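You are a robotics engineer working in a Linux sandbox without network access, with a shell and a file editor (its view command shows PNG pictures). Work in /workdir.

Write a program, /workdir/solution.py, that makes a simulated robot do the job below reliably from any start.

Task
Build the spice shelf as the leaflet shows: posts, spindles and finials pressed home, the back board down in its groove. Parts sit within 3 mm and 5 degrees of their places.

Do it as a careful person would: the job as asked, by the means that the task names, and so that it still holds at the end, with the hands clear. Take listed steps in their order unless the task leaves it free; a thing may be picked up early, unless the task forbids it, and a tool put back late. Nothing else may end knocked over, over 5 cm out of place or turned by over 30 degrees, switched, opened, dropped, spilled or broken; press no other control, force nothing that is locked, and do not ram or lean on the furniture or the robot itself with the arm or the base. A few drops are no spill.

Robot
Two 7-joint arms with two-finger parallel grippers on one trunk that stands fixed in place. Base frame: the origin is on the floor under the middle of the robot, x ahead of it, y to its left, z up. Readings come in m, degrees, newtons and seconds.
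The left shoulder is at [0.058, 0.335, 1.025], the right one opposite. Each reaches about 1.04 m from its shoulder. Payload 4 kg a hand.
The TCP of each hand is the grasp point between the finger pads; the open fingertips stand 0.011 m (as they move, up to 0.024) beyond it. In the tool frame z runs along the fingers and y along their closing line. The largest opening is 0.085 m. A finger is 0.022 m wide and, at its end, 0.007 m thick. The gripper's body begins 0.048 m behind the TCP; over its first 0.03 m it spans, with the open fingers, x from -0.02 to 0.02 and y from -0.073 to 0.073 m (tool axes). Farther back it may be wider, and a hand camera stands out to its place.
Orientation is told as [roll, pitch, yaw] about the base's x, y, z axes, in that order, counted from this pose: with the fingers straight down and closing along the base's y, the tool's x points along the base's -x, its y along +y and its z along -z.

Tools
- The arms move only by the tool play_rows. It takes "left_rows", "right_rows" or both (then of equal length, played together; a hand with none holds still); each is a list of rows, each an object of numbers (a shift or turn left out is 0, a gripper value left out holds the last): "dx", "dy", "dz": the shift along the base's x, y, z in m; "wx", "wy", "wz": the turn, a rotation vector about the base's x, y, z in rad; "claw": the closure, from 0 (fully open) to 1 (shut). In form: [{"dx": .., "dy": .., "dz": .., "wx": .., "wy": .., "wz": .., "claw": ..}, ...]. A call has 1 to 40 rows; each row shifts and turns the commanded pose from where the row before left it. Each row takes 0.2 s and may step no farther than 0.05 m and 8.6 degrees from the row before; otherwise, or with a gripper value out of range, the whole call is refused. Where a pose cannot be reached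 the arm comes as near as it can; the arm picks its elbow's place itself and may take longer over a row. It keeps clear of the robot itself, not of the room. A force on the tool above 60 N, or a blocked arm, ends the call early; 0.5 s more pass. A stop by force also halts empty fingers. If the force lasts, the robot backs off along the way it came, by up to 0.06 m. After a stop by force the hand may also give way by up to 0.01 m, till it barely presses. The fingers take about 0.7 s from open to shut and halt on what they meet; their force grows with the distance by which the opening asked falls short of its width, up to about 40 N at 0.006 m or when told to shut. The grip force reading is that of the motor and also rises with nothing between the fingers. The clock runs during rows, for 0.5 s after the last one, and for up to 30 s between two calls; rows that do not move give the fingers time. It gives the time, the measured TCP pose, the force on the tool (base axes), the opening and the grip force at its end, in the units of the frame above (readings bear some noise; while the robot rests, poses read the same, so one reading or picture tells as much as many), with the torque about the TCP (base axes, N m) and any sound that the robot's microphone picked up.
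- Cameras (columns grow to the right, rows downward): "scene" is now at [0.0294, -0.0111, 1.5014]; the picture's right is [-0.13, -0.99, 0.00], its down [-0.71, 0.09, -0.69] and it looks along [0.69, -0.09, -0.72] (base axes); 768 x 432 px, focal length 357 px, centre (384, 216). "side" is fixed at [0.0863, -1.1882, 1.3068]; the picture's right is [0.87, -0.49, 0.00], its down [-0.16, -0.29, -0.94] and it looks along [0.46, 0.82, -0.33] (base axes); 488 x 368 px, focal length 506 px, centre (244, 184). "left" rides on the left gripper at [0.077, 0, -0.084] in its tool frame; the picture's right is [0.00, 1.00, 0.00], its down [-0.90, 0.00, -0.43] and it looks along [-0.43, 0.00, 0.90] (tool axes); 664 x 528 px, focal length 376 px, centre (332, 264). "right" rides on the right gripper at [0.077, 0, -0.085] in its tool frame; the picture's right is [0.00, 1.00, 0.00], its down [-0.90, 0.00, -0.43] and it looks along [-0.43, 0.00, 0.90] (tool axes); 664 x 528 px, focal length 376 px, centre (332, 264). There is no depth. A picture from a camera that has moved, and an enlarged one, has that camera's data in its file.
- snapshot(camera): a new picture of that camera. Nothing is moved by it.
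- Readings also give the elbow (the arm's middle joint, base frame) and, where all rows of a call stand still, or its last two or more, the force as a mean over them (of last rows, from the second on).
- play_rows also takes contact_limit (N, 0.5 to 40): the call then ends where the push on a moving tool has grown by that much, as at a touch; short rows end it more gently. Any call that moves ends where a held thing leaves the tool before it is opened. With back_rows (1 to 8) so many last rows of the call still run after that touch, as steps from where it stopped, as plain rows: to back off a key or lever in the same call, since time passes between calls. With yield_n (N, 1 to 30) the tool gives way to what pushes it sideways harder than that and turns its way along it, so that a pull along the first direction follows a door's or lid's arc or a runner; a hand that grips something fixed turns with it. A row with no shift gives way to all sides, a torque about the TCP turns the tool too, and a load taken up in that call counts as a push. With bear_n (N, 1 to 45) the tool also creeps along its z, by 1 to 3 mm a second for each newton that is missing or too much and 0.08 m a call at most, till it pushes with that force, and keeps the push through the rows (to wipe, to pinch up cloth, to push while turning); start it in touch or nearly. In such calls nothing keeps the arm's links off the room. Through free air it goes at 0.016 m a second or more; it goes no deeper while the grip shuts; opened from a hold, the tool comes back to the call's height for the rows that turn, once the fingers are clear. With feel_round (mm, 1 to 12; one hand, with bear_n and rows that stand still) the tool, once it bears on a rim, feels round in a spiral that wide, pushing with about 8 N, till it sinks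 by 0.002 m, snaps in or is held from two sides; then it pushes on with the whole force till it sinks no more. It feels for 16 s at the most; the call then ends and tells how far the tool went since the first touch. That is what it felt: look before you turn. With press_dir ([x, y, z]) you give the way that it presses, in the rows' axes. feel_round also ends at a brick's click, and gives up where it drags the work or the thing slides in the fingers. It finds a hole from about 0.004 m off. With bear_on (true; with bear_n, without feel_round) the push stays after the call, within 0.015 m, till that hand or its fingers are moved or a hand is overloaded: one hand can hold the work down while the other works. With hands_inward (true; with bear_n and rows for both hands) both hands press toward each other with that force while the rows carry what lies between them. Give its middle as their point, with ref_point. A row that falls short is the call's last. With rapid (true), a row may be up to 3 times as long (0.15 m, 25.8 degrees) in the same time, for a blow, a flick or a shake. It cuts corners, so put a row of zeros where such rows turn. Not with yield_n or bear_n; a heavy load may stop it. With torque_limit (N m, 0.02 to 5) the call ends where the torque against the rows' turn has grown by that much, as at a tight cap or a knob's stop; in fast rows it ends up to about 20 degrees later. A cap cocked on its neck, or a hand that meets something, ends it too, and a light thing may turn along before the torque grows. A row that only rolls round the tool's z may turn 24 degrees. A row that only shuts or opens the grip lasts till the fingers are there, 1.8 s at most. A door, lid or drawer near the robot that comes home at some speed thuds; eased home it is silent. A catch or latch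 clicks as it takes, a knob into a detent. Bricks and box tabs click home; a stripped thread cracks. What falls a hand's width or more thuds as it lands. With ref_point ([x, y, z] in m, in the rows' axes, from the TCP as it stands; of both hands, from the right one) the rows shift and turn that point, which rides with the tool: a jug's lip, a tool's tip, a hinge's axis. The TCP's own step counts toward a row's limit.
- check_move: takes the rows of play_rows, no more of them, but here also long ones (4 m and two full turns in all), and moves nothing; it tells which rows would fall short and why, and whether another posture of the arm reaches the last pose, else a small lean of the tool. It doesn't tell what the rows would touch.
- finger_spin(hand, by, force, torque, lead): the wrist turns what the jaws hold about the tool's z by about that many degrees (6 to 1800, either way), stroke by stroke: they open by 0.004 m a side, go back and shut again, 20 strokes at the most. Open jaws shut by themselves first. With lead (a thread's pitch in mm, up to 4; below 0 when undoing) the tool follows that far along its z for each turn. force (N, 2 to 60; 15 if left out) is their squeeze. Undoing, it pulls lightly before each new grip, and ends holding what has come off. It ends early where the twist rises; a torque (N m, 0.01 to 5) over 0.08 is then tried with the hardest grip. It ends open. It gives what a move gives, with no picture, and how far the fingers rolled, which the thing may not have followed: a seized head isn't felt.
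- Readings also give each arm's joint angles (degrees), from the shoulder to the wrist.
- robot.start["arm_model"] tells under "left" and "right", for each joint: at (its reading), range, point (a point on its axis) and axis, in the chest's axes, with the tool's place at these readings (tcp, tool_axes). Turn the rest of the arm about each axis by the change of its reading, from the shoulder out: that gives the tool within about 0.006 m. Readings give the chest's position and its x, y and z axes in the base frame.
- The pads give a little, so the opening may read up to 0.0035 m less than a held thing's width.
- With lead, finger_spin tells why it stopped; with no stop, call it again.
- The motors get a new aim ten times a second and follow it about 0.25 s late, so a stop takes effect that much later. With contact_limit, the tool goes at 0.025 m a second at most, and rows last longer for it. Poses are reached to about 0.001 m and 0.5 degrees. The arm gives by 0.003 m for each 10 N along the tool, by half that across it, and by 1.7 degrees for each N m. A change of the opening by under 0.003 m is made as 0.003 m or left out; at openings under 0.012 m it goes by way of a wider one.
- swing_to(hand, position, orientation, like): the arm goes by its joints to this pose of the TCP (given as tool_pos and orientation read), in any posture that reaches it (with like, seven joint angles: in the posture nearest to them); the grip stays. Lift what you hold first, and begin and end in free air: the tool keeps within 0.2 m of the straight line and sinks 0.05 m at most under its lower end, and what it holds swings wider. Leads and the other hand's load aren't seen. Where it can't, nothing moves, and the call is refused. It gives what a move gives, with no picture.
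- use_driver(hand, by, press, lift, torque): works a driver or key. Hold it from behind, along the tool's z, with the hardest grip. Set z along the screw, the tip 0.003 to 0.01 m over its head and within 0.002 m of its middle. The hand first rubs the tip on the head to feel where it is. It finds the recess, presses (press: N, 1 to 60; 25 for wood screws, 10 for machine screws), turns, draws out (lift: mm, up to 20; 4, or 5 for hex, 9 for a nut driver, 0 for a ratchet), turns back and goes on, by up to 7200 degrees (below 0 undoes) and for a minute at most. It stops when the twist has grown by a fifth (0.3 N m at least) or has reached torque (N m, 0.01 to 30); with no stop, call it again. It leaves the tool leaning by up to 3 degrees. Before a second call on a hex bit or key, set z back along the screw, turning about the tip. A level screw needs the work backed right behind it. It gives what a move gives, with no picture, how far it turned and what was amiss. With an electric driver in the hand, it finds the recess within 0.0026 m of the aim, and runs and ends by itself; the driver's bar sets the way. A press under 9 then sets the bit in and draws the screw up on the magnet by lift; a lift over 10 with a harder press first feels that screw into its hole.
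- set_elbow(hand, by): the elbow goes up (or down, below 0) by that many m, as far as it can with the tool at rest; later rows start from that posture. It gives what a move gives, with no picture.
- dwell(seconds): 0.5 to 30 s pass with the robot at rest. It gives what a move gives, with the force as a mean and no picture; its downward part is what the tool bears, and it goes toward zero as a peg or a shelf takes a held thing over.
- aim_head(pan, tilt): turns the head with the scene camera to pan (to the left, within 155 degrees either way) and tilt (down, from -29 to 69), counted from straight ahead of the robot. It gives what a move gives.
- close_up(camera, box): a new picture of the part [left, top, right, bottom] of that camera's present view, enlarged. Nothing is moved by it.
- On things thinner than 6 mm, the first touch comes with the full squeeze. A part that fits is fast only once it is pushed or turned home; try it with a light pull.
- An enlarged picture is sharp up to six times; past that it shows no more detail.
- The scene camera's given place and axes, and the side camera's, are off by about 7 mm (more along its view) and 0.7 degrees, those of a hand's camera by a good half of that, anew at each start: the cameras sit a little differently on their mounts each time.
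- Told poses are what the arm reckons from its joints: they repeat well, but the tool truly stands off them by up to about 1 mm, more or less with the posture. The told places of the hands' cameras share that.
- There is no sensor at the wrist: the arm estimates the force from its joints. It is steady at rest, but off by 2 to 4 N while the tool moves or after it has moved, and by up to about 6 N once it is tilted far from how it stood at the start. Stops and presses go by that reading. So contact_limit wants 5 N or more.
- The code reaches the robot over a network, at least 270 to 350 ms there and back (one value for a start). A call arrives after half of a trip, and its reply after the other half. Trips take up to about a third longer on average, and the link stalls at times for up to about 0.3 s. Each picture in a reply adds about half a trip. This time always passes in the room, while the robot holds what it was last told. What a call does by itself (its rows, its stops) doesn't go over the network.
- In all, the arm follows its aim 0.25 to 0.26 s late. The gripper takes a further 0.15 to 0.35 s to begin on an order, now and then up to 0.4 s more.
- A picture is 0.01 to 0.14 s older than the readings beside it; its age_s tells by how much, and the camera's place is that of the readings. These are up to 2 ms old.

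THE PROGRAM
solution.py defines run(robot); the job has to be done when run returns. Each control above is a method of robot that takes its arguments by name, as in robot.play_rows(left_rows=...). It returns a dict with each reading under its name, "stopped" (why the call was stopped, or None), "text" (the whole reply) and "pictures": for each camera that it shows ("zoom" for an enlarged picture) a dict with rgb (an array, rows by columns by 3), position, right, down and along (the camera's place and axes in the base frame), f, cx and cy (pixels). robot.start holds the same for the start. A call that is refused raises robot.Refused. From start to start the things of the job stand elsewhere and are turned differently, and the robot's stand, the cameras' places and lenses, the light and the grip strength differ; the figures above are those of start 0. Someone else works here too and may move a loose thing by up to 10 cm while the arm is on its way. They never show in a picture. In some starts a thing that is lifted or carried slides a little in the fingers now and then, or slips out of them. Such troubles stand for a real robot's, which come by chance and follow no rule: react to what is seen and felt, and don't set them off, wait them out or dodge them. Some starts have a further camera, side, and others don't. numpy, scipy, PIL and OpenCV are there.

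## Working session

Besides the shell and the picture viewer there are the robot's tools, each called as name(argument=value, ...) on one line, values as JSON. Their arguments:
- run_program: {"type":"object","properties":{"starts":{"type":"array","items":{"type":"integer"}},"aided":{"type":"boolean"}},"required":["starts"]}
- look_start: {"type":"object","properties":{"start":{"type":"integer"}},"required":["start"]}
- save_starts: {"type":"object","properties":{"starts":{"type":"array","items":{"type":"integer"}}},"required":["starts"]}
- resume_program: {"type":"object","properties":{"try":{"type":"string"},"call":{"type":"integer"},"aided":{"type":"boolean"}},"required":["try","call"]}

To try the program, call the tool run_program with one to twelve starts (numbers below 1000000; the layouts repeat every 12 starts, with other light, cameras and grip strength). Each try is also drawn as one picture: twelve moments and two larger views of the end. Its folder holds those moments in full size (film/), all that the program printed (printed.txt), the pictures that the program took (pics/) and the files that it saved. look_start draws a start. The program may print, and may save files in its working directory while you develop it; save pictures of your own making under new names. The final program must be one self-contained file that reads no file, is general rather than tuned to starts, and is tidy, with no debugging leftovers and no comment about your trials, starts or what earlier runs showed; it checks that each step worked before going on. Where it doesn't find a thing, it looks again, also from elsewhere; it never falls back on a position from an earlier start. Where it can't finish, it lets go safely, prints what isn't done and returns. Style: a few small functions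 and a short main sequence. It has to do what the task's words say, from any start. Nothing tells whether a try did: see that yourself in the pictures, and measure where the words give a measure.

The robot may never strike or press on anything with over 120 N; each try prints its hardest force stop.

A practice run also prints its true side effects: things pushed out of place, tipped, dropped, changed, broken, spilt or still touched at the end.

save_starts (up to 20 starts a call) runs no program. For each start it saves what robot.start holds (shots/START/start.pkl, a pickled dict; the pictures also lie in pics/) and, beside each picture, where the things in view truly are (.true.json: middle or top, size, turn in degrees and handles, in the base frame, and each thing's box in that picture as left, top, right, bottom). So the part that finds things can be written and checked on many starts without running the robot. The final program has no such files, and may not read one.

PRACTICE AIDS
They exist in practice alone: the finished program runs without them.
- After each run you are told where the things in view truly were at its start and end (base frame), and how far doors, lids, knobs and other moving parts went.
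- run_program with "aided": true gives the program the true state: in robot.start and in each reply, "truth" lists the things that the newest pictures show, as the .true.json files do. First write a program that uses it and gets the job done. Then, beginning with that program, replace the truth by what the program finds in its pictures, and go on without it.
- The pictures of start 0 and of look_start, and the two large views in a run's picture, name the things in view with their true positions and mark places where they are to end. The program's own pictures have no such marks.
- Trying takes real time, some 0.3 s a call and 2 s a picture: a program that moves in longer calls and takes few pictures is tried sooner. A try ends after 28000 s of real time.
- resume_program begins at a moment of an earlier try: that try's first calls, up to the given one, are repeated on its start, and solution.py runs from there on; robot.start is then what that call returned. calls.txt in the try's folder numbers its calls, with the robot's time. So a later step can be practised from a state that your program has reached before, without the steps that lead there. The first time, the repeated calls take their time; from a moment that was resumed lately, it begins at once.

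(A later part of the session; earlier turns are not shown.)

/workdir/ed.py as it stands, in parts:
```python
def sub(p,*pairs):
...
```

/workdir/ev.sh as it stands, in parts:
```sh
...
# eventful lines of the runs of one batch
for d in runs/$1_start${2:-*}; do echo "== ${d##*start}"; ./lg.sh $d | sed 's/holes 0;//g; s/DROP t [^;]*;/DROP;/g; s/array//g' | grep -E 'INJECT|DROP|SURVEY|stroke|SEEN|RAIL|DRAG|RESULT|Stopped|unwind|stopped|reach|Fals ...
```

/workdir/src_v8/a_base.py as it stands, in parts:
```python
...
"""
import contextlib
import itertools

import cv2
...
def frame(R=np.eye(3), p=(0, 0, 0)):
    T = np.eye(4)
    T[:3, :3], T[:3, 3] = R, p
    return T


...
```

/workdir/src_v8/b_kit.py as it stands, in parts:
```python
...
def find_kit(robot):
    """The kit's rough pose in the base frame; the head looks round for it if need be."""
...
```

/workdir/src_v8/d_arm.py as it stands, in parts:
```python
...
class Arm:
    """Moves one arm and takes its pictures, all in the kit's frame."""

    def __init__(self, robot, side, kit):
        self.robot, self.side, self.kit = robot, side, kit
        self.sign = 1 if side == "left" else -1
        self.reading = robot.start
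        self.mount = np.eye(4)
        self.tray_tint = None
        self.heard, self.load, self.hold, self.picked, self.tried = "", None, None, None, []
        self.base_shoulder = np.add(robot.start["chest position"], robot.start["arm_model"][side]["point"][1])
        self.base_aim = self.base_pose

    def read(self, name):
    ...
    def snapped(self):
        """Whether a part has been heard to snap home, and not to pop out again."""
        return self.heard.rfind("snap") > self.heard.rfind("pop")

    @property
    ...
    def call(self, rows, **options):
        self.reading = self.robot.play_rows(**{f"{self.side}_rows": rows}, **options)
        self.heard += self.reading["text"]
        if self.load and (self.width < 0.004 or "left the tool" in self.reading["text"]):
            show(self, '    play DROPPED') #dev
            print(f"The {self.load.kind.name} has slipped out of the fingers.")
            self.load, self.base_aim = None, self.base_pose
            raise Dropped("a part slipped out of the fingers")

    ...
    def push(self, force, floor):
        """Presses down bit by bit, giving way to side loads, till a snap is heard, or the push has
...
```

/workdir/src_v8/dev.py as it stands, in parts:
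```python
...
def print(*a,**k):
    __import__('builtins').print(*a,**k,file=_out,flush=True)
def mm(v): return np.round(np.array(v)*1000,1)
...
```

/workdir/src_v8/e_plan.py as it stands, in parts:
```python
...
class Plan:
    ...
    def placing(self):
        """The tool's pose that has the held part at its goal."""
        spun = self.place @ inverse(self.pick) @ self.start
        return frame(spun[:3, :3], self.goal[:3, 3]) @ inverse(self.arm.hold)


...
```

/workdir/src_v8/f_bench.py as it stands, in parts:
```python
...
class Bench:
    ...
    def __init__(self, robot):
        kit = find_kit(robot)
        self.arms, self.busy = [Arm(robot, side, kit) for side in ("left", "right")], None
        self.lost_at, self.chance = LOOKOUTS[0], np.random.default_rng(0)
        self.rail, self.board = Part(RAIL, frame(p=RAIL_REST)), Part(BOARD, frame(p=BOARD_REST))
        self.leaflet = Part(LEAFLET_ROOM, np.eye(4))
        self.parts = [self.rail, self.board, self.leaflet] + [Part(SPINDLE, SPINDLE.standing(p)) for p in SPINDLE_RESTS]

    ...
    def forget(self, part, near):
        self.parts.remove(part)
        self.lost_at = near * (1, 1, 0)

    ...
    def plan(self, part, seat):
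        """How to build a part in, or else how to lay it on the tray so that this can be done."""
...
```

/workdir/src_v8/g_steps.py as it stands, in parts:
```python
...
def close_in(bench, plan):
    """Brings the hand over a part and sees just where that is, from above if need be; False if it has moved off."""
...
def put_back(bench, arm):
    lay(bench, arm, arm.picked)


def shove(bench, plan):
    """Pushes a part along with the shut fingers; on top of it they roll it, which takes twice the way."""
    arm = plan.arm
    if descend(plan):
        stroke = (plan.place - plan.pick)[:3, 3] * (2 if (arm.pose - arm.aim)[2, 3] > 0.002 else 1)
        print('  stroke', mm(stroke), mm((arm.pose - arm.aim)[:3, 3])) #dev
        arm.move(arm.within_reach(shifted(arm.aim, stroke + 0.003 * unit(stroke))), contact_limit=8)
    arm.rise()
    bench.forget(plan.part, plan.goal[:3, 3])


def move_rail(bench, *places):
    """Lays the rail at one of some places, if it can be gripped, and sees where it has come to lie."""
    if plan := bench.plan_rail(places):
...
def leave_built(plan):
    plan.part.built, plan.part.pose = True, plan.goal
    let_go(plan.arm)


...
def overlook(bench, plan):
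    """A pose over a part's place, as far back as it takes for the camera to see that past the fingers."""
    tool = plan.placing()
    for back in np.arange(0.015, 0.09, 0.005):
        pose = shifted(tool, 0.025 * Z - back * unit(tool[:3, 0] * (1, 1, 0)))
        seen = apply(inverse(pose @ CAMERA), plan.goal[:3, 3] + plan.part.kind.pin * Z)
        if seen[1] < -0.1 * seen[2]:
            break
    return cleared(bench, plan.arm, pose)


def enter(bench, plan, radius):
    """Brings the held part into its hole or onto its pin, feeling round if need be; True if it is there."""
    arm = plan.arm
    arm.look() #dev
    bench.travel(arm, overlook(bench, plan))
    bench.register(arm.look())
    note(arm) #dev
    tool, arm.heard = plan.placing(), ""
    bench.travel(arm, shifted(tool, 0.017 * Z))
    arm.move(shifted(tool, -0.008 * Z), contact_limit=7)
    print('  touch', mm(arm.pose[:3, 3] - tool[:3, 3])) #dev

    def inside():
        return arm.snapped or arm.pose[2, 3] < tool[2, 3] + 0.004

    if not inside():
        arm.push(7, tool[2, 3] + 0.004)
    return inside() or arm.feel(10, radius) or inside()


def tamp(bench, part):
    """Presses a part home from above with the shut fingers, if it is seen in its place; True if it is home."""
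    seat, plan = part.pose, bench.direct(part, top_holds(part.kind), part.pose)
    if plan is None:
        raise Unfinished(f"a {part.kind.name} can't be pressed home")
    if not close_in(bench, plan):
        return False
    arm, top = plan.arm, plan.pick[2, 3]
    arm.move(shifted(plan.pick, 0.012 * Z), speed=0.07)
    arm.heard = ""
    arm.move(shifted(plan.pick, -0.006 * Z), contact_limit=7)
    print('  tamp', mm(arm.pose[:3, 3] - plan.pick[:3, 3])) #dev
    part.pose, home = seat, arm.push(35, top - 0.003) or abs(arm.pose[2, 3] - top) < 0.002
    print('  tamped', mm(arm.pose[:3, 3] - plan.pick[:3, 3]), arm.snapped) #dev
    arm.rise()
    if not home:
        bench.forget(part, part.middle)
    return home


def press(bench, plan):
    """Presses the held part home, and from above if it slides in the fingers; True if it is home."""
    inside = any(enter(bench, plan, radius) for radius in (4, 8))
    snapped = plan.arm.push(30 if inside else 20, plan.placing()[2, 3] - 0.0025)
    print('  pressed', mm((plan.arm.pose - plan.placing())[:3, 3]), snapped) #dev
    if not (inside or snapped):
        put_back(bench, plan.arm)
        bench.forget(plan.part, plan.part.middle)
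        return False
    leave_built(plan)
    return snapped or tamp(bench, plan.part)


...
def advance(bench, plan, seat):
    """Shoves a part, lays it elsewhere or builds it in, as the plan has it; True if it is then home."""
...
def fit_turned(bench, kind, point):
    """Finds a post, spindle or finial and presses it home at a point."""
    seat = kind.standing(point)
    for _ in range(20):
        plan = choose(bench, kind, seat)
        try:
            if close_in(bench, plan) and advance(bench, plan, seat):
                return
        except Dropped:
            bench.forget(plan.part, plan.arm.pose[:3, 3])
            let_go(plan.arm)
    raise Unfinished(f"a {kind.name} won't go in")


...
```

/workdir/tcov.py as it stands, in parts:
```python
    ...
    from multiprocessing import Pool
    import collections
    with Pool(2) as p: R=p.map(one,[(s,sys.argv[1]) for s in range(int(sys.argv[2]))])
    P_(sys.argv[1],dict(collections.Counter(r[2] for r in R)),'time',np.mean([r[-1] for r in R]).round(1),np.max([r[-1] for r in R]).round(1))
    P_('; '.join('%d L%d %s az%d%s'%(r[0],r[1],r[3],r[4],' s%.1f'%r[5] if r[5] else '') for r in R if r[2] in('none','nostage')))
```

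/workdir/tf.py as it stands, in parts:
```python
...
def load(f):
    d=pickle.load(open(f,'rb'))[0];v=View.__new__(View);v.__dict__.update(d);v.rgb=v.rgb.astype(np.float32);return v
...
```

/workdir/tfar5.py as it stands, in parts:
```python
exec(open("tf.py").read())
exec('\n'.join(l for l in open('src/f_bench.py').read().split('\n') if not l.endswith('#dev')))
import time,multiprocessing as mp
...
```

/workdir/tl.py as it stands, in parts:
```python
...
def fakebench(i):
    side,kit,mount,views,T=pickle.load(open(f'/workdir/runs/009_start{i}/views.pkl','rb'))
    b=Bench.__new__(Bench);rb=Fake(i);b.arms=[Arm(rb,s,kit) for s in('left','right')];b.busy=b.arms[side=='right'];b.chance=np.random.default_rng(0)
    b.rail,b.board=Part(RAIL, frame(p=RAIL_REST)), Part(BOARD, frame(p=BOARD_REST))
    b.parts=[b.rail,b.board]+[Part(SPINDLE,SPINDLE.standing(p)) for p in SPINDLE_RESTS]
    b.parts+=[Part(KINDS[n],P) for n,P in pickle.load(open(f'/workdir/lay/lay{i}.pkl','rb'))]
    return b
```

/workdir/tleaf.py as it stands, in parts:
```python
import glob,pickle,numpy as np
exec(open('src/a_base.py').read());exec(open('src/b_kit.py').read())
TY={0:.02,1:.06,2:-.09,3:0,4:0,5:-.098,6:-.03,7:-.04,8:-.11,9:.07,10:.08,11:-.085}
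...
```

```bash
cd /workdir && python3 - <<'E'
from ed import sub
sub('a_base.py','import contextlib\nimport itertools\n','import collections\nimport contextlib\nimport itertools\nimport re\n')
sub('d_arm.py','''    """Moves one arm and takes its pictures, all in the kit's frame."""

    def __init__(self, robot, side, kit):
        self.robot, self.side, self.kit = robot, side, kit
''','''    """Moves one arm and takes its pictures, all in the kit's frame. sounds counts what the robot hears."""

    def __init__(self, robot, side, kit, sounds):
        self.robot, self.side, self.kit, self.sounds = robot, side, kit, sounds
''','''self.heard, self.load, self.hold, self.picked, self.tried = "", None, None, None, []''','''self.load, self.hold, self.picked, self.tried = None, None, None, []''',
'''        """Whether a part has been heard to snap home, and not to pop out again."""
        return self.heard.rfind("snap") > self.heard.rfind("pop")
''','''        """Whether one more part has been heard to snap home, besides any that have popped out."""
        return self.sounds["snap"] > self.sounds["pop"]
''','''        self.heard += self.reading["text"]
''','''        for heard in re.findall(r"heard: (.*)", self.reading["text"]):
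            self.sounds.update(re.findall(r"\\w+", heard))
''')
sub('f_bench.py','''        kit = find_kit(robot)
        self.arms, self.busy = [Arm(robot, side, kit) for side in ("left", "right")], None
''','''        kit, self.sounds = find_kit(robot), collections.Counter()
        self.arms, self.busy = [Arm(robot, side, kit, self.sounds) for side in ("left", "right")], None
''')
sub('g_steps.py','''    tool, arm.heard = plan.placing(), ""
''','''    tool = plan.placing()
''','''    arm.heard = ""
''','','''    inside = any(enter(bench, plan, radius) for radius in (4, 8))
    snapped = plan.arm.push(30 if inside else 20, plan.placing()[2, 3] - 0.0025)
    print('  pressed', mm((plan.arm.pose - plan.placing())[:3, 3]), snapped) #dev
    if not (inside or snapped):
        put_back(bench, plan.arm)
        bench.forget(plan.part, plan.part.middle)
        return False
    leave_built(plan)
    return snapped or tamp(bench, plan.part)
''','''    arm = plan.arm
    inside = any(enter(bench, plan, radius) for radius in (4, 8))
    arm.push(30 if inside else 20, plan.placing()[2, 3] - 0.0025)
    print('  pressed', mm((plan.arm.pose - plan.placing())[:3, 3]), arm.snapped) #dev
    if not (inside or arm.snapped):
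        put_back(bench, arm)
        bench.forget(plan.part, plan.part.middle)
        return False
    leave_built(plan)
    return arm.snapped or tamp(bench, plan.part)
''','''            if close_in(bench, plan) and advance(bench, plan, seat):
                return
''','''            if close_in(bench, plan) and advance(bench, plan, seat):
                bench.sounds["snap"] = min(bench.sounds["snap"] - 1, bench.sounds["pop"])
                print('  ledger', dict(bench.sounds)) #dev
                return
''')
E
sed -i 's/Arm(rb,s,kit) for/Arm(rb,s,kit,collections.Counter()) for/' tl.py
./build.sh; grep -n "heard" src/*.py | cut -c1-150; python3 - <<'E'
import pickle
s=pickle.load(open('/workdir/shots/0/start.pkl','rb'));print(repr(s['text'][-600:]))
E
grep -m3 -h "heard" runs/031_start767/calls.txt | cut -c1-400; sed -n '/t 316.2/,+22p' runs/031_start765/log.txt | cut -c1-250;  grep -B22 "t 316.2" runs/031_start765/log.txt | cut -c1-200
```

```text
src/d_arm.py:108:        """Whether one more part has been heard to snap home, besides any that have popped out."""
src/d_arm.py:177:        for heard in re.findall(r"heard: (.*)", self.reading["text"]):
src/d_arm.py:178:            self.sounds.update(re.findall(r"\w+", heard))
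src/d_arm.py:222:        """Presses down bit by bit, giving way to side loads, till a snap is heard, or the push has
'left_torque: [0.0, 0.0, 0.0]\nleft_grip_width: 0.0851\nleft_grasp_force: 0.0\nleft_joint angles: [-21.8, 23.5, 23.9, 78.0, -9.5, 80.4, -134.5]\nleft_elbow: [0.216, 0.399, 1.4099]\nright_tool_pos: [0.4604, -0.2888, 1.0216]\nright_orientation: [0.0, 0.0, 0.0]\nright_ft_force: [0.0, 0.0, 0.0]\nright_torque: [0.0, 0.0, 0.0]\nright_grip_width: 0.0851\nright_grasp_force: 0.0\nright_joint angles: [-42.8, 39.4, -85.6, 92.8, 39.4, 85.0, 134.4]\nright_elbow: [0.244, -0.5159, 1.354]\nchest position: [-0.0001, -0.0001, 1.0248]\nchest axes: [[1.0, 0.0, 0.0], [0.0, 1.0, 0.0], [0.0, 0.0, 1.0]]\nhead pan, tilt: [-7.4, 46.1]'
    feel r t 316.2 p [ -60.  -157.7   36.6] off [0. 0. 0.] [0. 0. 0.] F [-0.2 -0.9  8.8] w 18.9 q [  79   87   76  115 -137   21   50] the right tool went since the first touch: [-0.0044, -0.0016, -0.0042]
      push [0. 0. 0.] [ -60.  -157.7    4. ] [0. 0. 0.]
    play r t 317.7 p [ -60.1 -157.5   36.4] off [-0.1  0.2  2.8] [-0.1 -0.3 -0.1] F [-1.1 -0.8 13.1] w 18.9 q [  79   87   76  115 -137   21   50]
      push [-0.9  0.1  4.3] [ -60.1 -157.5    3.8] [ 0.1 -0.2 -2.8]
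    play r t 319.1 p [ -60.  -157.3   36.3] off [0.3 0.4 5.7] [-0.1 -0.6 -0.1] F [-2.  -0.9 16.1] w 18.9 q [  79   88   76  115 -138   21   50]
      push [-1.8  0.   7.3] [ -60.  -157.3    3.7] [-0.3 -0.4 -5.7]
    play r t 320.5 p [ -60.6 -157.    35.3] off [0.2 0.7 7.7] [-0.1 -0.9 -0.2] F [-2.7  0.9 19.5] w 18.9 q [  79   88   76  115 -138   21   50]
      push [-2.5  1.8 10.7] [ -60.6 -157.     2.7] [-0.2 -0.7 -7.7]
    play r t 321.9 p [ -62.2 -154.4   27.5] off [-0.6  2.7  2.9] [ 0.2 -0.4  0.2] F [-3.3  0.6 14.2] w 18.9 q [  79   89   75  115 -139   22   49]
      push [-3.1  1.5  5.4] [ -62.2 -154.4   -5.1] [ 0.6 -2.7 -2.9]
    play r t 323.3 p [ -62.2 -154.2   27.4] off [ 0.   0.2 -0.1] [ 0.1 -0.2 -0.5] F [-1.1 -1.7  9.5] w 18.9 q [  79   89   75  114 -138   21   49]
  pressed [-7.   1.6 -7.7] False
    grip r t 325.2 p [ -61.7 -154.    27.3] off [ 0.5  0.2 -0.1] [0.1 0.1 0.1] F [-0.5  0.6  0.8] w 30.7 q [  79   88   75  114 -138   21   49]
    play r t 327.2 p [ -61.9 -153.3   92.7] off [ 0.   1.4 -4.6] [0.  0.9 0.6] F [-0.6  2.3 -0.6] w 30.7 q [  79   77   78  116 -128   20   51]
PLAN post right direct w0 cost 0.1 part [ -38. -162.   24.] [0. 0. 1.] 
   pick p[ -38 -162   91] tilt 0 az 0 cam az 10 z 0.0 | place p[ -38 -162   91] tilt 0 az 0 cam az 10 z 0.0 | hold [  0.   0. 100.]
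  unwind [  79.   77.   78.  116. -128.   20.   51.]
    play r t 331.0 p [ -34.1 -318.6  419.9] off [-0.5  0.2  0.8] [ 0.2 -0.2  0. ] F [-0.4  2.   0.1] w 30.7 q [ 58  32  99  97 -77  53  59]
    swing r t 334.3 p [ -33.7 -318.8  419.6] off [0. 0. 0.] [0. 0. 0.] F [-0.9  0.6  0.3] w 30.7 q [ 37  10  49  96 -33  25  30]
  unwound [ 37.  10.  49.  96. -33.  25.  30.]
    grip r t 335.9 p [ -33.8 -318.6  419.7] off [-0.1  0.2  0.1] [0. 0. 0.] F [-0.9  0.3  0.2] w 0.0 q [ 37  10  49  96 -33  25  30]
    play r t 339.3 p [ -38.5 -162.   139.7] off [-0.5  0.  -1.3] [-0.2 -0.2  0.2] F [-0.4  0.7  0.1] w 0.0 q [ 28  54  40  54 -32  81  14]
    view 30
  shift [-0.1 -1.8  0. ]
  shift [-0.1 -1.8  0. ]
    play r t 278.9 p [ -78.4 -233.3   39.4] off [-0.1  0.2 -0.6] [-0.1 -0.  -0.1] F [0.3 0.3 2.4] w 30.7 q [ 11  61  41  71 -62  84 -42]
    play r t 281.3 p [ -79.3 -233.1    9.9] off [-1.   0.3 -0.1] [-0.1 -0.  -0.1] F [1.4 0.2 2.5] w 30.7 q [ 10  63  40  71 -63  82 -40]
    grip r t 282.7 p [ -79.1 -233.2   10.2] off [ 0.2 -0.1  0.3] [ 0.5 -0.   0. ] F [1.4 0.3 2.2] w 18.9 q [ 10  63  40  71 -64  82 -40]
  took 18.9 [-29.1  -0.   38. ]
    view 28 | post [ -79 -225  -10] tilt 90
    play r t 289.6 p [-134.4 -127.2   65.6] off [ 0.7 -0.5  0.5] [0.1 0.4 0.2] F [-1.   0.3  0. ] w 18.9 q [  89   77   72  122 -135   13   52]
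    view 29 | post [-114 -133   61] tilt 0
  holes 5
  follow [-1.2  0.1] 0.13
   rail holes 1 [-108.7   -1.6   -6. ]
  inhand 29 [ 3 -2  2] tilt 0
    play r t 292.9 p [ -54.3 -156.6   51.9] off [ 0.9 -0.9 -0.2] [ 0.  -0.  -0.1] F [0.2 0.6 1.1] w 18.9 q [  77   81   73  114 -136   18   54]
    play r t 294.7 p [ -55.7 -155.5   40.9] off [-0.5  0.2 13.8] [-0.  -0.4 -0.2] F [-0.3  0.7  1.1] w 18.9 q [  77   83   73  113 -137   18   53] stopped in row 1 (right hand): the force on the tool 
  touch [-0.5  0.2  5.8]
      push [0. 0. 0.] [ -55.7 -155.5    1.8] [0. 0. 0.]
    play r t 296.1 p [ -55.2 -156.    40.9] off [ 0.5 -0.5  3. ] [ 0.   0.  -0.2] F [-0.8  1.1  4.9] w 18.9 q [  77   83   73  113 -137   18   53]
      push [-0.5  0.4  3.8] [ -55.2 -156.     1.8] [-0.5  0.5 -3. ]
    play r t 297.4 p [ -55.4 -156.    40.7] off [ 0.4 -0.6  5.8] [-0.  -0.2 -0.3] F [-2.1  1.4  9.5] w 18.9 q [  77   84   73  113 -137   18   52]
      push [-1.8  0.7  8.4] [ -55.4 -156.     1.6] [-0.4  0.6 -5.8]
    play r t 298.9 p [ -55.4 -156.2   41. ] off [-0.  -0.2  0.3] [0.  0.4 0. ] F [-0.6  0.5  0.6] w 18.9 q [  77   83   73  113 -136   18   52]
    feel r t 316.2 p [ -60.  -157.7   36.6] off [0. 0. 0.] [0. 0. 0.] F [-0.2 -0.9  8.8] w 18.9 q [  79   87   76  115 -137   21   50] the right tool went since the first touch: [-0.0044, -0.0016, -0.
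```

run_program(starts=[784,785,786,787,788,789,790,791,792,793,794,795], aided=true)

```text
start 784: the program ran to its end; ended at 685 s after 319 calls; force stops 0; side effects: none; picture: runs/032_start784/film.png
truly, at the start (base frame, m): gallery rail middle [0.605, -0.03, 0.77], turned -90.0 degrees; arched back board middle [0.825, -0.03, 0.796], turned -90.0 degrees; turned spindle middle [0.675, 0.34, 0.786], turned -90.0 degrees; turned spindle middle [0.675, 0.294, 0.786], turned -90.0 degrees; turned spindle middle [0.675, 0.248, 0.786], turned -90.0 degrees; turned spindle middle [0.675, 0.202, 0.786], turned -90.0 degrees; turned spindle middle [0.75, 0.317, 0.786], turned -90.0 degrees; turned spindle middle [0.75, 0.271, 0.786], turned -90.0 degrees; turned spindle middle [0.75, 0.225, 0.786], turned -90.0 degrees; corner post middle [0.842, -0.239, 0.762], turned 142.0 degrees; brass finial middle [0.514, -0.22, 0.75], turned 90.0 degrees; corner post middle [0.785, -0.429, 0.762], turned 4.0 degrees; brass finial middle [0.646, -0.257, 0.763], turned 108.0 degrees
truly, at the end (base frame, m): gallery rail middle [0.678, -0.03, 0.821], turned -90.0 degrees; arched back board middle [0.754, -0.029, 0.804], turned -90.0 degrees; turned spindle middle [0.678, 0.051, 0.793], turned -150.0 degrees; turned spindle middle [0.678, -0.029, 0.793], turned -160.0 degrees; turned spindle middle [0.678, -0.109, 0.793], turned -151.0 degrees; turned spindle middle [0.678, -0.149, 0.793], turned 179.0 degrees; turned spindle middle [0.678, 0.091, 0.793], turned -160.0 degrees; turned spindle middle [0.678, 0.011, 0.793], turned 171.0 degrees; turned spindle middle [0.678, -0.069, 0.793], turned -160.0 degrees; corner post middle [0.678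, 0.133, 0.799], turned 162.0 degrees; brass finial middle [0.678, -0.192, 0.839], turned 157.0 degrees; corner post middle [0.678, -0.192, 0.799], turned 175.0 degrees; brass finial middle [0.678, 0.133, 0.839], turned 146.0 degrees
truly, parts that move: laser bracket slides from 0 (shut) to 160 (open) mm: -0 at the start, -0 to -0 on the way, -0 at the end

start 785: the program ran to its end; ended at 583 s after 276 calls; force stops 0; side effects: none; picture: runs/032_start785/film.png
truly, at the start (base frame, m): gallery rail middle [0.52, 0.407, 0.77], turned -45.0 degrees; arched back board middle [0.675, 0.562, 0.796], turned -45.0 degrees; turned spindle middle [0.308, 0.718, 0.786], turned -45.0 degrees; turned spindle middle [0.34, 0.685, 0.786], turned -45.0 degrees; turned spindle middle [0.373, 0.653, 0.786], turned -45.0 degrees; turned spindle middle [0.405, 0.62, 0.786], turned -45.0 degrees; turned spindle middle [0.377, 0.754, 0.786], turned -45.0 degrees; turned spindle middle [0.409, 0.722, 0.786], turned -45.0 degrees; turned spindle middle [0.442, 0.689, 0.786], turned -45.0 degrees; corner post middle [0.856, 0.369, 0.762], turned 122.0 degrees; brass finial middle [0.692, 0.235, 0.763], turned 135.0 degrees; corner post middle [0.905, 0.345, 0.762], turned -153.0 degrees; brass finial middle [0.718, 0.315, 0.763], turned 54.0 degrees; oak shelf board middle [0.598, 0.484, 0.761], turned -45.0 degrees; shelf kit board middle [0.598, 0.484, 0.756], turned -45.0 degrees
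truly, at the end (base frame, m): gallery rail middle [0.571, 0.457, 0.821], turned -45.0 degrees; arched back board middle [0.623, 0.512, 0.804], turned -45.0 degrees; turned spindle middle [0.514, 0.514, 0.793], turned -117.0 degrees; turned spindle middle [0.57, 0.458, 0.793], turned -147.0 degrees; turned spindle middle [0.627, 0.401, 0.793], turned -145.0 degrees; turned spindle middle [0.656, 0.373, 0.793], turned -63.0 degrees; turned spindle middle [0.485, 0.542, 0.793], turned -118.0 degrees; turned spindle middle [0.542, 0.486, 0.793], turned -147.0 degrees; turned spindle middle [0.599, 0.43, 0.793], turned -62.0 degrees; corner post middle [0.456, 0.572, 0.799], turned 59.0 degrees; brass finial middle [0.685, 0.344, 0.839], turned 151.0 degrees; corner post middle [0.685, 0.344, 0.799], turned -70.0 degrees; brass finial middle [0.456, 0.572, 0.839], turned 147.0 degrees; oak shelf board middle [0.597, 0.485, 0.761], turned -45.0 degrees; shelf kit board middle [0.598, 0.484, 0.756], turned -45.0 degrees

start 786: the program ran to its end; ended at 788 s after 361 calls; force stops 0; side effects: none; picture: runs/032_start786/film.png
truly, at the start (base frame, m): gallery rail middle [0.605, 0.02, 0.77], turned -90.0 degrees; arched back board middle [0.825, 0.02, 0.796], turned -90.0 degrees; turned spindle middle [0.675, 0.39, 0.786], turned -90.0 degrees; turned spindle middle [0.675, 0.344, 0.786], turned -90.0 degrees; turned spindle middle [0.675, 0.298, 0.786], turned -90.0 degrees; turned spindle middle [0.675, 0.252, 0.786], turned -90.0 degrees; turned spindle middle [0.75, 0.367, 0.786], turned -90.0 degrees; turned spindle middle [0.75, 0.321, 0.786], turned -90.0 degrees; turned spindle middle [0.75, 0.275, 0.786], turned -90.0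 degrees; corner post middle [0.84, -0.182, 0.762], turned -32.0 degrees; brass finial middle [0.584, -0.2, 0.763], turned -177.0 degrees; corner post middle [0.761, -0.362, 0.762], turned 52.0 degrees; brass finial middle [0.622, -0.21, 0.763], turned 71.0 degrees; oak shelf board middle [0.715, 0.02, 0.761], turned -90.0 degrees
truly, at the end (base frame, m): gallery rail middle [0.679, 0.02, 0.821], turned -90.0 degrees; arched back board middle [0.754, 0.021, 0.804], turned -90.0 degrees; turned spindle middle [0.678, 0.101, 0.793], turned -162.0 degrees; turned spindle middle [0.678, 0.021, 0.793], turned -160.0 degrees; turned spindle middle [0.678, -0.059, 0.793], turned -161.0 degrees; turned spindle middle [0.678, -0.099, 0.793], turned -132.0 degrees; turned spindle middle [0.678, 0.141, 0.793], turned -160.0 degrees; turned spindle middle [0.678, 0.061, 0.793], turned -159.0 degrees; turned spindle middle [0.678, -0.019, 0.793], turned -160.0 degrees; corner post middle [0.678, 0.183, 0.799], turned -155.0 degrees; brass finial middle [0.678, 0.183, 0.839], turned -149.0 degrees; corner post middle [0.678, -0.141, 0.799], turned 127.0 degrees; brass finial middle [0.678, -0.141, 0.839], turned 80.0 degrees

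start 787: the program ran to its end; ended at 626 s after 305 calls; force stops 0; side effects: none; picture: runs/032_start787/film.png
truly, at the start (base frame, m): gallery rail middle [0.52, 0.406, 0.77], turned -45.0 degrees; arched back board middle [0.675, 0.562, 0.796], turned -45.0 degrees; turned spindle middle [0.308, 0.718, 0.786], turned -45.0 degrees; turned spindle middle [0.34, 0.685, 0.786], turned -45.0 degrees; turned spindle middle [0.373, 0.653, 0.786], turned -45.0 degrees; turned spindle middle [0.405, 0.62, 0.786], turned -45.0 degrees; turned spindle middle [0.377, 0.754, 0.786], turned -45.0 degrees; turned spindle middle [0.41, 0.722, 0.786], turned -45.0 degrees; turned spindle middle [0.442, 0.689, 0.786], turned -45.0 degrees; corner post middle [0.845, 0.38, 0.762], turned -149.0 degrees; brass finial middle [0.695, 0.269, 0.763], turned 133.0 degrees; corner post middle [0.926, 0.263, 0.762], turned -149.0 degrees; brass finial middle [0.691, 0.21, 0.763], turned -1.0 degrees; oak shelf board middle [0.598, 0.484, 0.761], turned -45.0 degrees; shelf kit board middle [0.598, 0.484, 0.756], turned -45.0 degrees
truly, at the end (base frame, m): gallery rail middle [0.571, 0.458, 0.821], turned -45.0 degrees; arched back board middle [0.624, 0.512, 0.804], turned -45.0 degrees; turned spindle middle [0.514, 0.514, 0.793], turned -117.0 degrees; turned spindle middle [0.571, 0.458, 0.793], turned -148.0 degrees; turned spindle middle [0.627, 0.401, 0.793], turned -148.0 degrees; turned spindle middle [0.656, 0.373, 0.793], turned -64.0 degrees; turned spindle middle [0.486, 0.543, 0.793], turned -118.0 degrees; turned spindle middle [0.542, 0.486, 0.793], turned -148.0 degrees; turned spindle middle [0.599, 0.43, 0.793], turned -62.0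 degrees; corner post middle [0.456, 0.572, 0.799], turned 36.0 degrees; brass finial middle [0.456, 0.572, 0.839], turned -173.0 degrees; corner post middle [0.686, 0.344, 0.799], turned -140.0 degrees; brass finial middle [0.686, 0.344, 0.839], turned 17.0 degrees; oak shelf board middle [0.598, 0.485, 0.761], turned -45.0 degrees; shelf kit board middle [0.598, 0.484, 0.756], turned -45.0 degrees

start 788: the program ran to its end; ended at 859 s after 393 calls; force stops 0; side effects: none; picture: runs/032_start788/film.png
truly, at the start (base frame, m): gallery rail middle [0.605, -0.08, 0.77], turned -90.0 degrees; arched back board middle [0.825, -0.08, 0.796], turned -90.0 degrees; turned spindle middle [0.675, 0.29, 0.786], turned -90.0 degrees; turned spindle middle [0.675, 0.244, 0.786], turned -90.0 degrees; turned spindle middle [0.675, 0.198, 0.786], turned -90.0 degrees; turned spindle middle [0.675, 0.152, 0.786], turned -90.0 degrees; turned spindle middle [0.75, 0.267, 0.786], turned -90.0 degrees; turned spindle middle [0.75, 0.221, 0.786], turned -90.0 degrees; turned spindle middle [0.75, 0.175, 0.786], turned -90.0 degrees; corner post middle [0.84, -0.38, 0.762], turned 162.0 degrees; brass finial middle [0.597, -0.281, 0.763], turned -70.0 degrees; corner post middle [0.807, -0.411, 0.762], turned -127.0 degrees; brass finial middle [0.705, -0.315, 0.763], turned -178.0 degrees; lettered mug middle [0.44, 0.945, 0.978], turned -38.0 degrees; oak shelf board middle [0.715, -0.08, 0.761], turned -90.0 degrees; shelf kit board middle [0.715, -0.08, 0.756], turned -90.0 degrees
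truly, at the end (base frame, m): gallery rail middle [0.677, -0.08, 0.821], turned -90.0 degrees; arched back board middle [0.753, -0.079, 0.804], turned -90.0 degrees; turned spindle middle [0.677, 0.0, 0.793], turned -130.0 degrees; turned spindle middle [0.677, -0.08, 0.793], turned -162.0 degrees; turned spindle middle [0.678, -0.16, 0.793], turned -152.0 degrees; turned spindle middle [0.678, -0.2, 0.793], turned -153.0 degrees; turned spindle middle [0.677, 0.04, 0.793], turned -149.0 degrees; turned spindle middle [0.677, -0.04, 0.793], turned -160.0 degrees; turned spindle middle [0.677, -0.12, 0.793], turned -147.0 degrees; corner post middle [0.677, 0.082, 0.799], turned -74.0 degrees; brass finial middle [0.677, 0.082, 0.839], turned -36.0 degrees; corner post middle [0.678, -0.242, 0.799], turned -157.0 degrees; brass finial middle [0.678, -0.242, 0.839], turned -171.0 degrees; lettered mug middle [0.44, 0.945, 0.978], turned -38.0 degrees; water bottle middle [0.581, 0.964, 1.046], turned 20.0 degrees; water bottle cap middle [0.581, 0.964, 1.168], turned 20.0 degrees

start 789: the program ran to its end; ended at 703 s after 323 calls; force stops 0; side effects: none; picture: runs/032_start789/film.png
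truly, at the start (base frame, m): gallery rail middle [0.605, -0.03, 0.77], turned -90.0 degrees; arched back board middle [0.825, -0.03, 0.796], turned -90.0 degrees; turned spindle middle [0.675, 0.34, 0.786], turned -90.0 degrees; turned spindle middle [0.675, 0.294, 0.786], turned -90.0 degrees; turned spindle middle [0.675, 0.248, 0.786], turned -90.0 degrees; turned spindle middle [0.675, 0.202, 0.786], turned -90.0 degrees; turned spindle middle [0.75, 0.317, 0.786], turned -90.0 degrees; turned spindle middle [0.75, 0.271, 0.786], turned -90.0 degrees; turned spindle middle [0.75, 0.225, 0.786], turned -90.0 degrees; corner post middle [0.815, -0.225, 0.762], turned 169.0 degrees; brass finial middle [0.521, -0.019, 0.75], turned -111.0 degrees; corner post middle [0.782, -0.35, 0.762], turned -146.0 degrees; brass finial middle [0.67, -0.36, 0.763], turned -90.0 degrees; lettered mug middle [0.44, 0.995, 0.978], turned -38.0 degrees; oak shelf board middle [0.715, -0.03, 0.761], turned -90.0 degrees; shelf kit board middle [0.715, -0.03, 0.756], turned -90.0 degrees
truly, at the end (base frame, m): gallery rail middle [0.678, -0.03, 0.821], turned -90.0 degrees; arched back board middle [0.754, -0.029, 0.804], turned -90.0 degrees; turned spindle middle [0.678, 0.051, 0.793], turned -150.0 degrees; turned spindle middle [0.678, -0.029, 0.793], turned -159.0 degrees; turned spindle middle [0.678, -0.109, 0.793], turned -152.0 degrees; turned spindle middle [0.678, -0.149, 0.793], turned 178.0 degrees; turned spindle middle [0.678, 0.091, 0.793], turned -160.0 degrees; turned spindle middle [0.678, 0.011, 0.793], turned -159.0 degrees; turned spindle middle [0.678, -0.069, 0.793], turned -159.0 degrees; corner post middle [0.678, 0.133, 0.799], turned -65.0 degrees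; brass finial middle [0.678, 0.133, 0.839], turned -165.0 degrees; corner post middle [0.678, -0.191, 0.799], turned 145.0 degrees; brass finial middle [0.678, -0.191, 0.839], turned -73.0 degrees; lettered mug middle [0.44, 0.995, 0.978], turned -38.0 degrees

start 790: the program ran to its end; ended at 621 s after 299 calls; force stops 0; side effects: none; picture: runs/032_start790/film.png
truly, at the start (base frame, m): gallery rail middle [0.605, -0.03, 0.77], turned -90.0 degrees; arched back board middle [0.825, -0.03, 0.796], turned -90.0 degrees; turned spindle middle [0.675, 0.34, 0.786], turned -90.0 degrees; turned spindle middle [0.675, 0.294, 0.786], turned -90.0 degrees; turned spindle middle [0.675, 0.248, 0.786], turned -90.0 degrees; turned spindle middle [0.675, 0.202, 0.786], turned -90.0 degrees; turned spindle middle [0.75, 0.317, 0.786], turned -90.0 degrees; turned spindle middle [0.75, 0.271, 0.786], turned -90.0 degrees; turned spindle middle [0.75, 0.225, 0.786], turned -90.0 degrees; corner post middle [0.739, -0.259, 0.762], turned 30.0 degrees; brass finial middle [0.576, -0.281, 0.763], turned 103.0 degrees; corner post middle [0.814, -0.345, 0.762], turned 154.0 degrees; brass finial middle [0.633, -0.299, 0.763], turned -27.0 degrees; oak shelf board middle [0.715, -0.03, 0.761], turned -90.0 degrees
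truly, at the end (base frame, m): gallery rail middle [0.678, -0.029, 0.821], turned -90.0 degrees; arched back board middle [0.754, -0.029, 0.804], turned -90.0 degrees; turned spindle middle [0.678, 0.051, 0.793], turned -150.0 degrees; turned spindle middle [0.678, -0.029, 0.793], turned -160.0 degrees; turned spindle middle [0.678, -0.109, 0.793], turned -152.0 degrees; turned spindle middle [0.678, -0.149, 0.793], turned 179.0 degrees; turned spindle middle [0.678, 0.091, 0.793], turned -160.0 degrees; turned spindle middle [0.678, 0.011, 0.793], turned -160.0 degrees; turned spindle middle [0.678, -0.069, 0.793], turned -160.0 degrees; corner post middle [0.678, 0.133, 0.799], turned -158.0 degrees; brass finial middle [0.678, 0.133, 0.839], turned 128.0 degrees; corner post middle [0.678, -0.191, 0.799], turned -129.0 degrees; brass finial middle [0.678, -0.191, 0.839], turned -23.0 degrees
truly, parts that move: laser bracket slides from 0 (shut) to 160 (open) mm: -0 at the start, -0 to -0 on the way, -0 at the end

start 791: the program ran to its end; ended at 918 s after 394 calls; force stops 0; side effects: none; picture: runs/032_start791/film.png
truly, at the start (base frame, m): gallery rail middle [0.605, -0.03, 0.77], turned -90.0 degrees; arched back board middle [0.825, -0.03, 0.796], turned -90.0 degrees; turned spindle middle [0.675, 0.34, 0.786], turned -90.0 degrees; turned spindle middle [0.675, 0.294, 0.786], turned -90.0 degrees; turned spindle middle [0.675, 0.248, 0.786], turned -90.0 degrees; turned spindle middle [0.675, 0.202, 0.786], turned -90.0 degrees; turned spindle middle [0.75, 0.317, 0.786], turned -90.0 degrees; turned spindle middle [0.75, 0.271, 0.786], turned -90.0 degrees; turned spindle middle [0.75, 0.225, 0.786], turned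 -90.0 degrees; corner post middle [0.798, -0.221, 0.762], turned -112.0 degrees; brass finial middle [0.597, -0.288, 0.763], turned 7.0 degrees; corner post middle [0.768, -0.416, 0.762], turned 6.0 degrees; brass finial middle [0.619, -0.242, 0.763], turned -147.0 degrees; oak shelf board middle [0.715, -0.03, 0.761], turned -90.0 degrees; shelf kit board middle [0.715, -0.03, 0.756], turned -90.0 degrees
truly, at the end (base frame, m): gallery rail middle [0.678, -0.029, 0.821], turned -90.0 degrees; arched back board middle [0.754, -0.029, 0.804], turned -90.0 degrees; turned spindle middle [0.678, 0.011, 0.793], turned -130.0 degrees; turned spindle middle [0.678, -0.069, 0.793], turned -160.0 degrees; turned spindle middle [0.678, -0.149, 0.793], turned -151.0 degrees; turned spindle middle [0.678, 0.091, 0.793], turned -156.0 degrees; turned spindle middle [0.678, 0.051, 0.793], turned -130.0 degrees; turned spindle middle [0.678, -0.029, 0.793], turned -160.0 degrees; turned spindle middle [0.678, -0.109, 0.793], turned -150.0 degrees; corner post middle [0.678, 0.133, 0.799], turned -154.0 degrees; brass finial middle [0.678, -0.191, 0.839], turned 9.0 degrees; corner post middle [0.678, -0.191, 0.799], turned 145.0 degrees; brass finial middle [0.678, 0.133, 0.839], turned -114.0 degrees; lettered mug middle [0.44, 0.995, 0.978], turned -38.0 degrees

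start 792: the program ran to its end; ended at 858 s after 369 calls; force stops 0; side effects: none; picture: runs/032_start792/film.png
truly, at the start (base frame, m): gallery rail middle [0.605, -0.13, 0.77], turned -90.0 degrees; arched back board middle [0.825, -0.13, 0.796], turned -90.0 degrees; turned spindle middle [0.675, 0.24, 0.786], turned -90.0 degrees; turned spindle middle [0.675, 0.194, 0.786], turned -90.0 degrees; turned spindle middle [0.675, 0.148, 0.786], turned -90.0 degrees; turned spindle middle [0.675, 0.102, 0.786], turned -90.0 degrees; turned spindle middle [0.75, 0.217, 0.786], turned -90.0 degrees; turned spindle middle [0.75, 0.171, 0.786], turned -90.0 degrees; turned spindle middle [0.75, 0.125, 0.786], turned -90.0 degrees; corner post middle [0.77, -0.358, 0.762], turned 177.0 degrees; brass finial middle [0.685, -0.37, 0.763], turned -143.0 degrees; corner post middle [0.825, -0.482, 0.762], turned -111.0 degrees; brass finial middle [0.511, -0.237, 0.75], turned 35.0 degrees; oak shelf board middle [0.715, -0.13, 0.761], turned -90.0 degrees; shelf kit board middle [0.715, -0.13, 0.756], turned -90.0 degrees
truly, at the end (base frame, m): gallery rail middle [0.677, -0.129, 0.821], turned -90.0 degrees; arched back board middle [0.752, -0.129, 0.804], turned -90.0 degrees; turned spindle middle [0.677, -0.049, 0.793], turned -119.0 degrees; turned spindle middle [0.677, -0.129, 0.793], turned -153.0 degrees; turned spindle middle [0.677, -0.209, 0.793], turned -126.0 degrees; turned spindle middle [0.677, -0.249, 0.793], turned -179.0 degrees; turned spindle middle [0.677, -0.009, 0.793], turned -147.0 degrees; turned spindle middle [0.677, -0.089, 0.793], turned -151.0 degrees; turned spindle middle [0.677, -0.169, 0.793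], turned -166.0 degrees; corner post middle [0.677, 0.033, 0.799], turned -93.0 degrees; brass finial middle [0.677, -0.291, 0.839], turned -147.0 degrees; corner post middle [0.677, -0.291, 0.799], turned -135.0 degrees; brass finial middle [0.677, 0.033, 0.839], turned 124.0 degrees; lettered mug middle [0.44, 0.895, 0.978], turned -38.0 degrees; water bottle middle [0.581, 0.914, 1.046], turned 20.0 degrees
truly, parts that move: laser bracket slides from 0 (shut) to 160 (open) mm: -0 at the start, -0 to -0 on the way, -0 at the end

start 793: the program ran to its end; ended at 767 s after 359 calls; force stops 0; side effects: none; picture: runs/032_start793/film.png
truly, at the start (base frame, m): gallery rail middle [0.605, -0.03, 0.77], turned -90.0 degrees; arched back board middle [0.825, -0.03, 0.796], turned -90.0 degrees; turned spindle middle [0.675, 0.34, 0.786], turned -90.0 degrees; turned spindle middle [0.675, 0.294, 0.786], turned -90.0 degrees; turned spindle middle [0.675, 0.248, 0.786], turned -90.0 degrees; turned spindle middle [0.675, 0.202, 0.786], turned -90.0 degrees; turned spindle middle [0.75, 0.317, 0.786], turned -90.0 degrees; turned spindle middle [0.75, 0.271, 0.786], turned -90.0 degrees; turned spindle middle [0.75, 0.225, 0.786], turned -90.0 degrees; corner post middle [0.788, -0.261, 0.762], turned -67.0 degrees; brass finial middle [0.58, -0.295, 0.763], turned -64.0 degrees; corner post middle [0.831, -0.405, 0.762], turned 158.0 degrees; brass finial middle [0.73, -0.253, 0.763], turned 152.0 degrees; oak shelf board middle [0.715, -0.03, 0.761], turned -90.0 degrees; shelf kit board middle [0.715, -0.03, 0.756], turned -90.0 degrees
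truly, at the end (base frame, m): gallery rail middle [0.678, -0.029, 0.821], turned -90.0 degrees; arched back board middle [0.753, -0.029, 0.804], turned -90.0 degrees; turned spindle middle [0.677, 0.05, 0.793], turned -150.0 degrees; turned spindle middle [0.678, -0.03, 0.793], turned -160.0 degrees; turned spindle middle [0.678, -0.11, 0.793], turned -151.0 degrees; turned spindle middle [0.678, -0.15, 0.793], turned 177.0 degrees; turned spindle middle [0.677, 0.09, 0.793], turned -174.0 degrees; turned spindle middle [0.677, 0.01, 0.793], turned -160.0 degrees; turned spindle middle [0.678, -0.07, 0.793], turned -176.0 degrees; corner post middle [0.677, 0.132, 0.799], turned -152.0 degrees; brass finial middle [0.677, 0.132, 0.839], turned -35.0 degrees; corner post middle [0.678, -0.192, 0.799], turned 111.0 degrees; brass finial middle [0.678, -0.192, 0.839], turned -154.0 degrees
truly, parts that move: laser bracket slides from 0 (shut) to 160 (open) mm: -0 at the start, -0 to -0 on the way, -0 at the end; laser pole crank turns from 0 (shut) to 2880 (open) degrees: -0 at the start, -0 to -0 on the way, -0 at the end

start 794: the program ran to its end; ended at 711 s after 325 calls; force stops 0; side effects: none; picture: runs/032_start794/film.png
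truly, at the start (base frame, m): gallery rail middle [0.605, -0.03, 0.77], turned -90.0 degrees; arched back board middle [0.825, -0.03, 0.796], turned -90.0 degrees; turned spindle middle [0.675, 0.34, 0.786], turned -90.0 degrees; turned spindle middle [0.675, 0.294, 0.786], turned -90.0 degrees; turned spindle middle [0.675, 0.248, 0.786], turned -90.0 degrees; turned spindle middle [0.675, 0.202, 0.786], turned -90.0 degrees; turned spindle middle [0.75, 0.317, 0.786], turned -90.0 degrees; turned spindle middle [0.75, 0.271, 0.786], turned -90.0 degrees; turned spindle middle [0.75, 0.225, 0.786], turned -90.0 degrees; corner post middle [0.737, -0.248, 0.762], turned 45.0 degrees; brass finial middle [0.517, -0.315, 0.75], turned -88.0 degrees; corner post middle [0.773, -0.434, 0.762], turned 141.0 degrees; brass finial middle [0.613, -0.292, 0.763], turned -148.0 degrees; oak shelf board middle [0.715, -0.03, 0.761], turned -90.0 degrees
truly, at the end (base frame, m): gallery rail middle [0.677, -0.03, 0.821], turned -90.0 degrees; arched back board middle [0.753, -0.029, 0.804], turned -90.0 degrees; turned spindle middle [0.677, 0.051, 0.793], turned -150.0 degrees; turned spindle middle [0.677, -0.029, 0.793], turned -161.0 degrees; turned spindle middle [0.678, -0.109, 0.793], turned -152.0 degrees; turned spindle middle [0.678, -0.149, 0.793], turned 178.0 degrees; turned spindle middle [0.677, 0.091, 0.793], turned -160.0 degrees; turned spindle middle [0.677, 0.011, 0.793], turned -160.0 degrees; turned spindle middle [0.678, -0.069, 0.793], turned -160.0 degrees; corner post middle [0.677, 0.133, 0.799], turned 158.0 degrees; brass finial middle [0.677, 0.133, 0.839], turned -48.0 degrees; corner post middle [0.678, -0.191, 0.799], turned 4.0 degrees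; brass finial middle [0.678, -0.191, 0.839], turned -146.0 degrees
truly, parts that move: laser bracket slides from 0 (shut) to 160 (open) mm: -0 at the start, -0 to -0 on the way, -0 at the end

start 795: the program ran to its end; ended at 668 s after 311 calls; force stops 0; side effects: none; picture: runs/032_start795/film.png
truly, at the start (base frame, m): gallery rail middle [0.605, -0.03, 0.77], turned -90.0 degrees; arched back board middle [0.825, -0.03, 0.796], turned -90.0 degrees; turned spindle middle [0.675, 0.34, 0.786], turned -90.0 degrees; turned spindle middle [0.675, 0.294, 0.786], turned -90.0 degrees; turned spindle middle [0.675, 0.248, 0.786], turned -90.0 degrees; turned spindle middle [0.675, 0.202, 0.786], turned -90.0 degrees; turned spindle middle [0.75, 0.317, 0.786], turned -90.0 degrees; turned spindle middle [0.75, 0.271, 0.786], turned -90.0 degrees; turned spindle middle [0.75, 0.225, 0.786], turned -90.0 degrees; corner post middle [0.773, -0.259, 0.762], turned 31.0 degrees; brass finial middle [0.592, -0.266, 0.763], turned -162.0 degrees; corner post middle [0.788, -0.389, 0.762], turned 91.0 degrees; brass finial middle [0.703, -0.298, 0.763], turned 18.0 degrees; oak shelf board middle [0.715, -0.03, 0.761], turned -90.0 degrees; shelf kit board middle [0.715, -0.03, 0.756], turned -90.0 degrees
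truly, at the end (base frame, m): gallery rail middle [0.677, -0.029, 0.821], turned -90.0 degrees; arched back board middle [0.753, -0.029, 0.804], turned -90.0 degrees; turned spindle middle [0.677, 0.05, 0.793], turned -149.0 degrees; turned spindle middle [0.678, -0.03, 0.793], turned -160.0 degrees; turned spindle middle [0.678, -0.11, 0.793], turned -151.0 degrees; turned spindle middle [0.678, -0.15, 0.793], turned 180.0 degrees; turned spindle middle [0.677, 0.09, 0.793], turned -159.0 degrees; turned spindle middle [0.678, 0.01, 0.793], turned -159.0 degrees; turned spindle middle [0.678, -0.07, 0.793], turned -160.0 degrees; corner post middle [0.677, 0.132, 0.799], turned 128.0 degrees; brass finial middle [0.677, 0.132, 0.839], turned -120.0 degrees; corner post middle [0.678, -0.192, 0.799], turned 175.0 degrees; brass finial middle [0.678, -0.192, 0.839], turned 25.0 degrees; lettered mug middle [0.44, 0.995, 0.978], turned -38.0 degrees
```

```bash
cd /workdir; cp -r src src_v8b; for d in runs/032_start*; do echo "${d##*start} $(grep ledger $d/log.txt | sed "s/  ledger //; s/'//g" | uniq -c | tr -d '\n' | tr -s ' ') $(grep -c 'heard: snap' $d/log.txt) $(grep -E 'built|Stopped' $d/log.txt)"; done; for s in 786 788 791 792 793; do ./lg.sh runs/032_start$s | sed 's/holes 0;//g; s/;ledger {[^}]*}//g' | grep -E "DROP|feel|False.*False|pop|stopped|reach|stroke|RAIL" | cut -c1-330 | sed "s/^/$s: /"; done
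```

```text
784  10 {snap: 0} 1 {snap: 2, pop: 2} 13 The shelf is built.
785  11 {snap: 0} 11 The shelf is built.
786  11 {snap: 0} 11 The shelf is built.
787  11 {snap: 0} 11 The shelf is built.
788  11 {snap: 0} 11 The shelf is built.
789  11 {snap: 0} 11 The shelf is built.
790  11 {snap: 0} 11 The shelf is built.
791  2 {snap: 0} 9 {snap: 0, thud: 1} 11 The shelf is built.
792  3 {snap: 0} 8 {snap: 0, thud: 1} 11 The shelf is built.
793  11 {snap: 0} 11 The shelf is built.
794  9 {snap: 0} 2 {snap: 1, pop: 1} 11 The shelf is built.
795  11 {snap: 0} 11 The shelf is built.
788: sr 0.1 [-38 -120 22];SEEN 34 spindle False [-38 -120 22] err [30 -15 26] -62;SEEN 35 spindle False [-38 -120 22] err [30 -15 26] -62;likely [[-67, -104, 1]];SURVEY 39 3 [-68 -104 1] [0.57 -0.67 0.48] [0.88 0.45] 0.125;SEEN 39 spindle None [-67 -105 1] err [0 0 4] -1
788: sl 1.4 [35 255 16];touch [0 -0.4 6.7];feel l t 533.5 p [-41.6 -37.8 33.9] F [-0.1 1.6 2.3] w 12.5 [-0.001, 0.0005, -0.0062] stopped in row 10 : sank;SNAP
791: sr 1.2 [-40 232 16];unwind [77 72 73 113 -132 11 57];unwound [38 10 49 96 -33 25 30];DROP t 321.4 p [-87.8 -93.1 126.1] left the tool;The spindle has slipped out of the fingers.;likely [[-80, -103, -11]];SURVEY 31 3 [-81 -103 -11] [-0.31 -0.95 0] [0.95 0.57] 0.086
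791: rl 2.6 [-111 -0 0];RAIL 53 [-180.4 -0 -24] [0 0 0] [(array([-180., -1., -24]), 0)]
791: sr relay 11.3 [-81 -103 -11] [-0.31 -0.95 0];SEEN 54 spindle False [-81 -104 -11] err [-43 16 -34] 90;SEEN 55 spindle False [-81 -104 -11] err [-43 16 -34] 90;likely [[-106, -159, -11]];SURVEY 59 3 [-106 -159 -11] [-0.34 -0.94 0] [0.97 0.59] 0.098
792: pr 5.0 [58 -231 -8] [-0.74 0.67 0];touch [0 0.6 10];feel r t 131.5 p [-37.3 148.5 51.8] F [1.3 -4.8 8] w 19.1 [-0.002, 0.0009, -0.0036];SNAP
792: sr 0.9 [-40 278 16];DROP t 304.9 p [-84.2 -64.3 104.3] left the tool;The spindle has slipped out of the fingers.;likely [[-77, -72, -2]];SURVEY 32 3 [-76 -72 -2] [0.91 0.18 0.38] [0.86 0.45] 0.091
792: rr 1.3 [-110 1 0];RAIL 56 [-124.7 -0 3] [-1 90 1] [(array([-124., 0., 4]), 90)]
792: rr relay 6.5 [-125 -0 3] [1 0.01 -0];RAIL 60 [-120.6 -2 0] [0 -0 -1] [(array([-120., 0., 0]), 180)];holes 0
793: sl 0.7 [35 347 16];DROP t 482.4 p [33 346.6 104.3] left the tool;The spindle has slipped out of the fingers.;likely [[35, 347, 16]];SURVEY 46 3 [35 347 16] [0.74 0.52] 0.102
```

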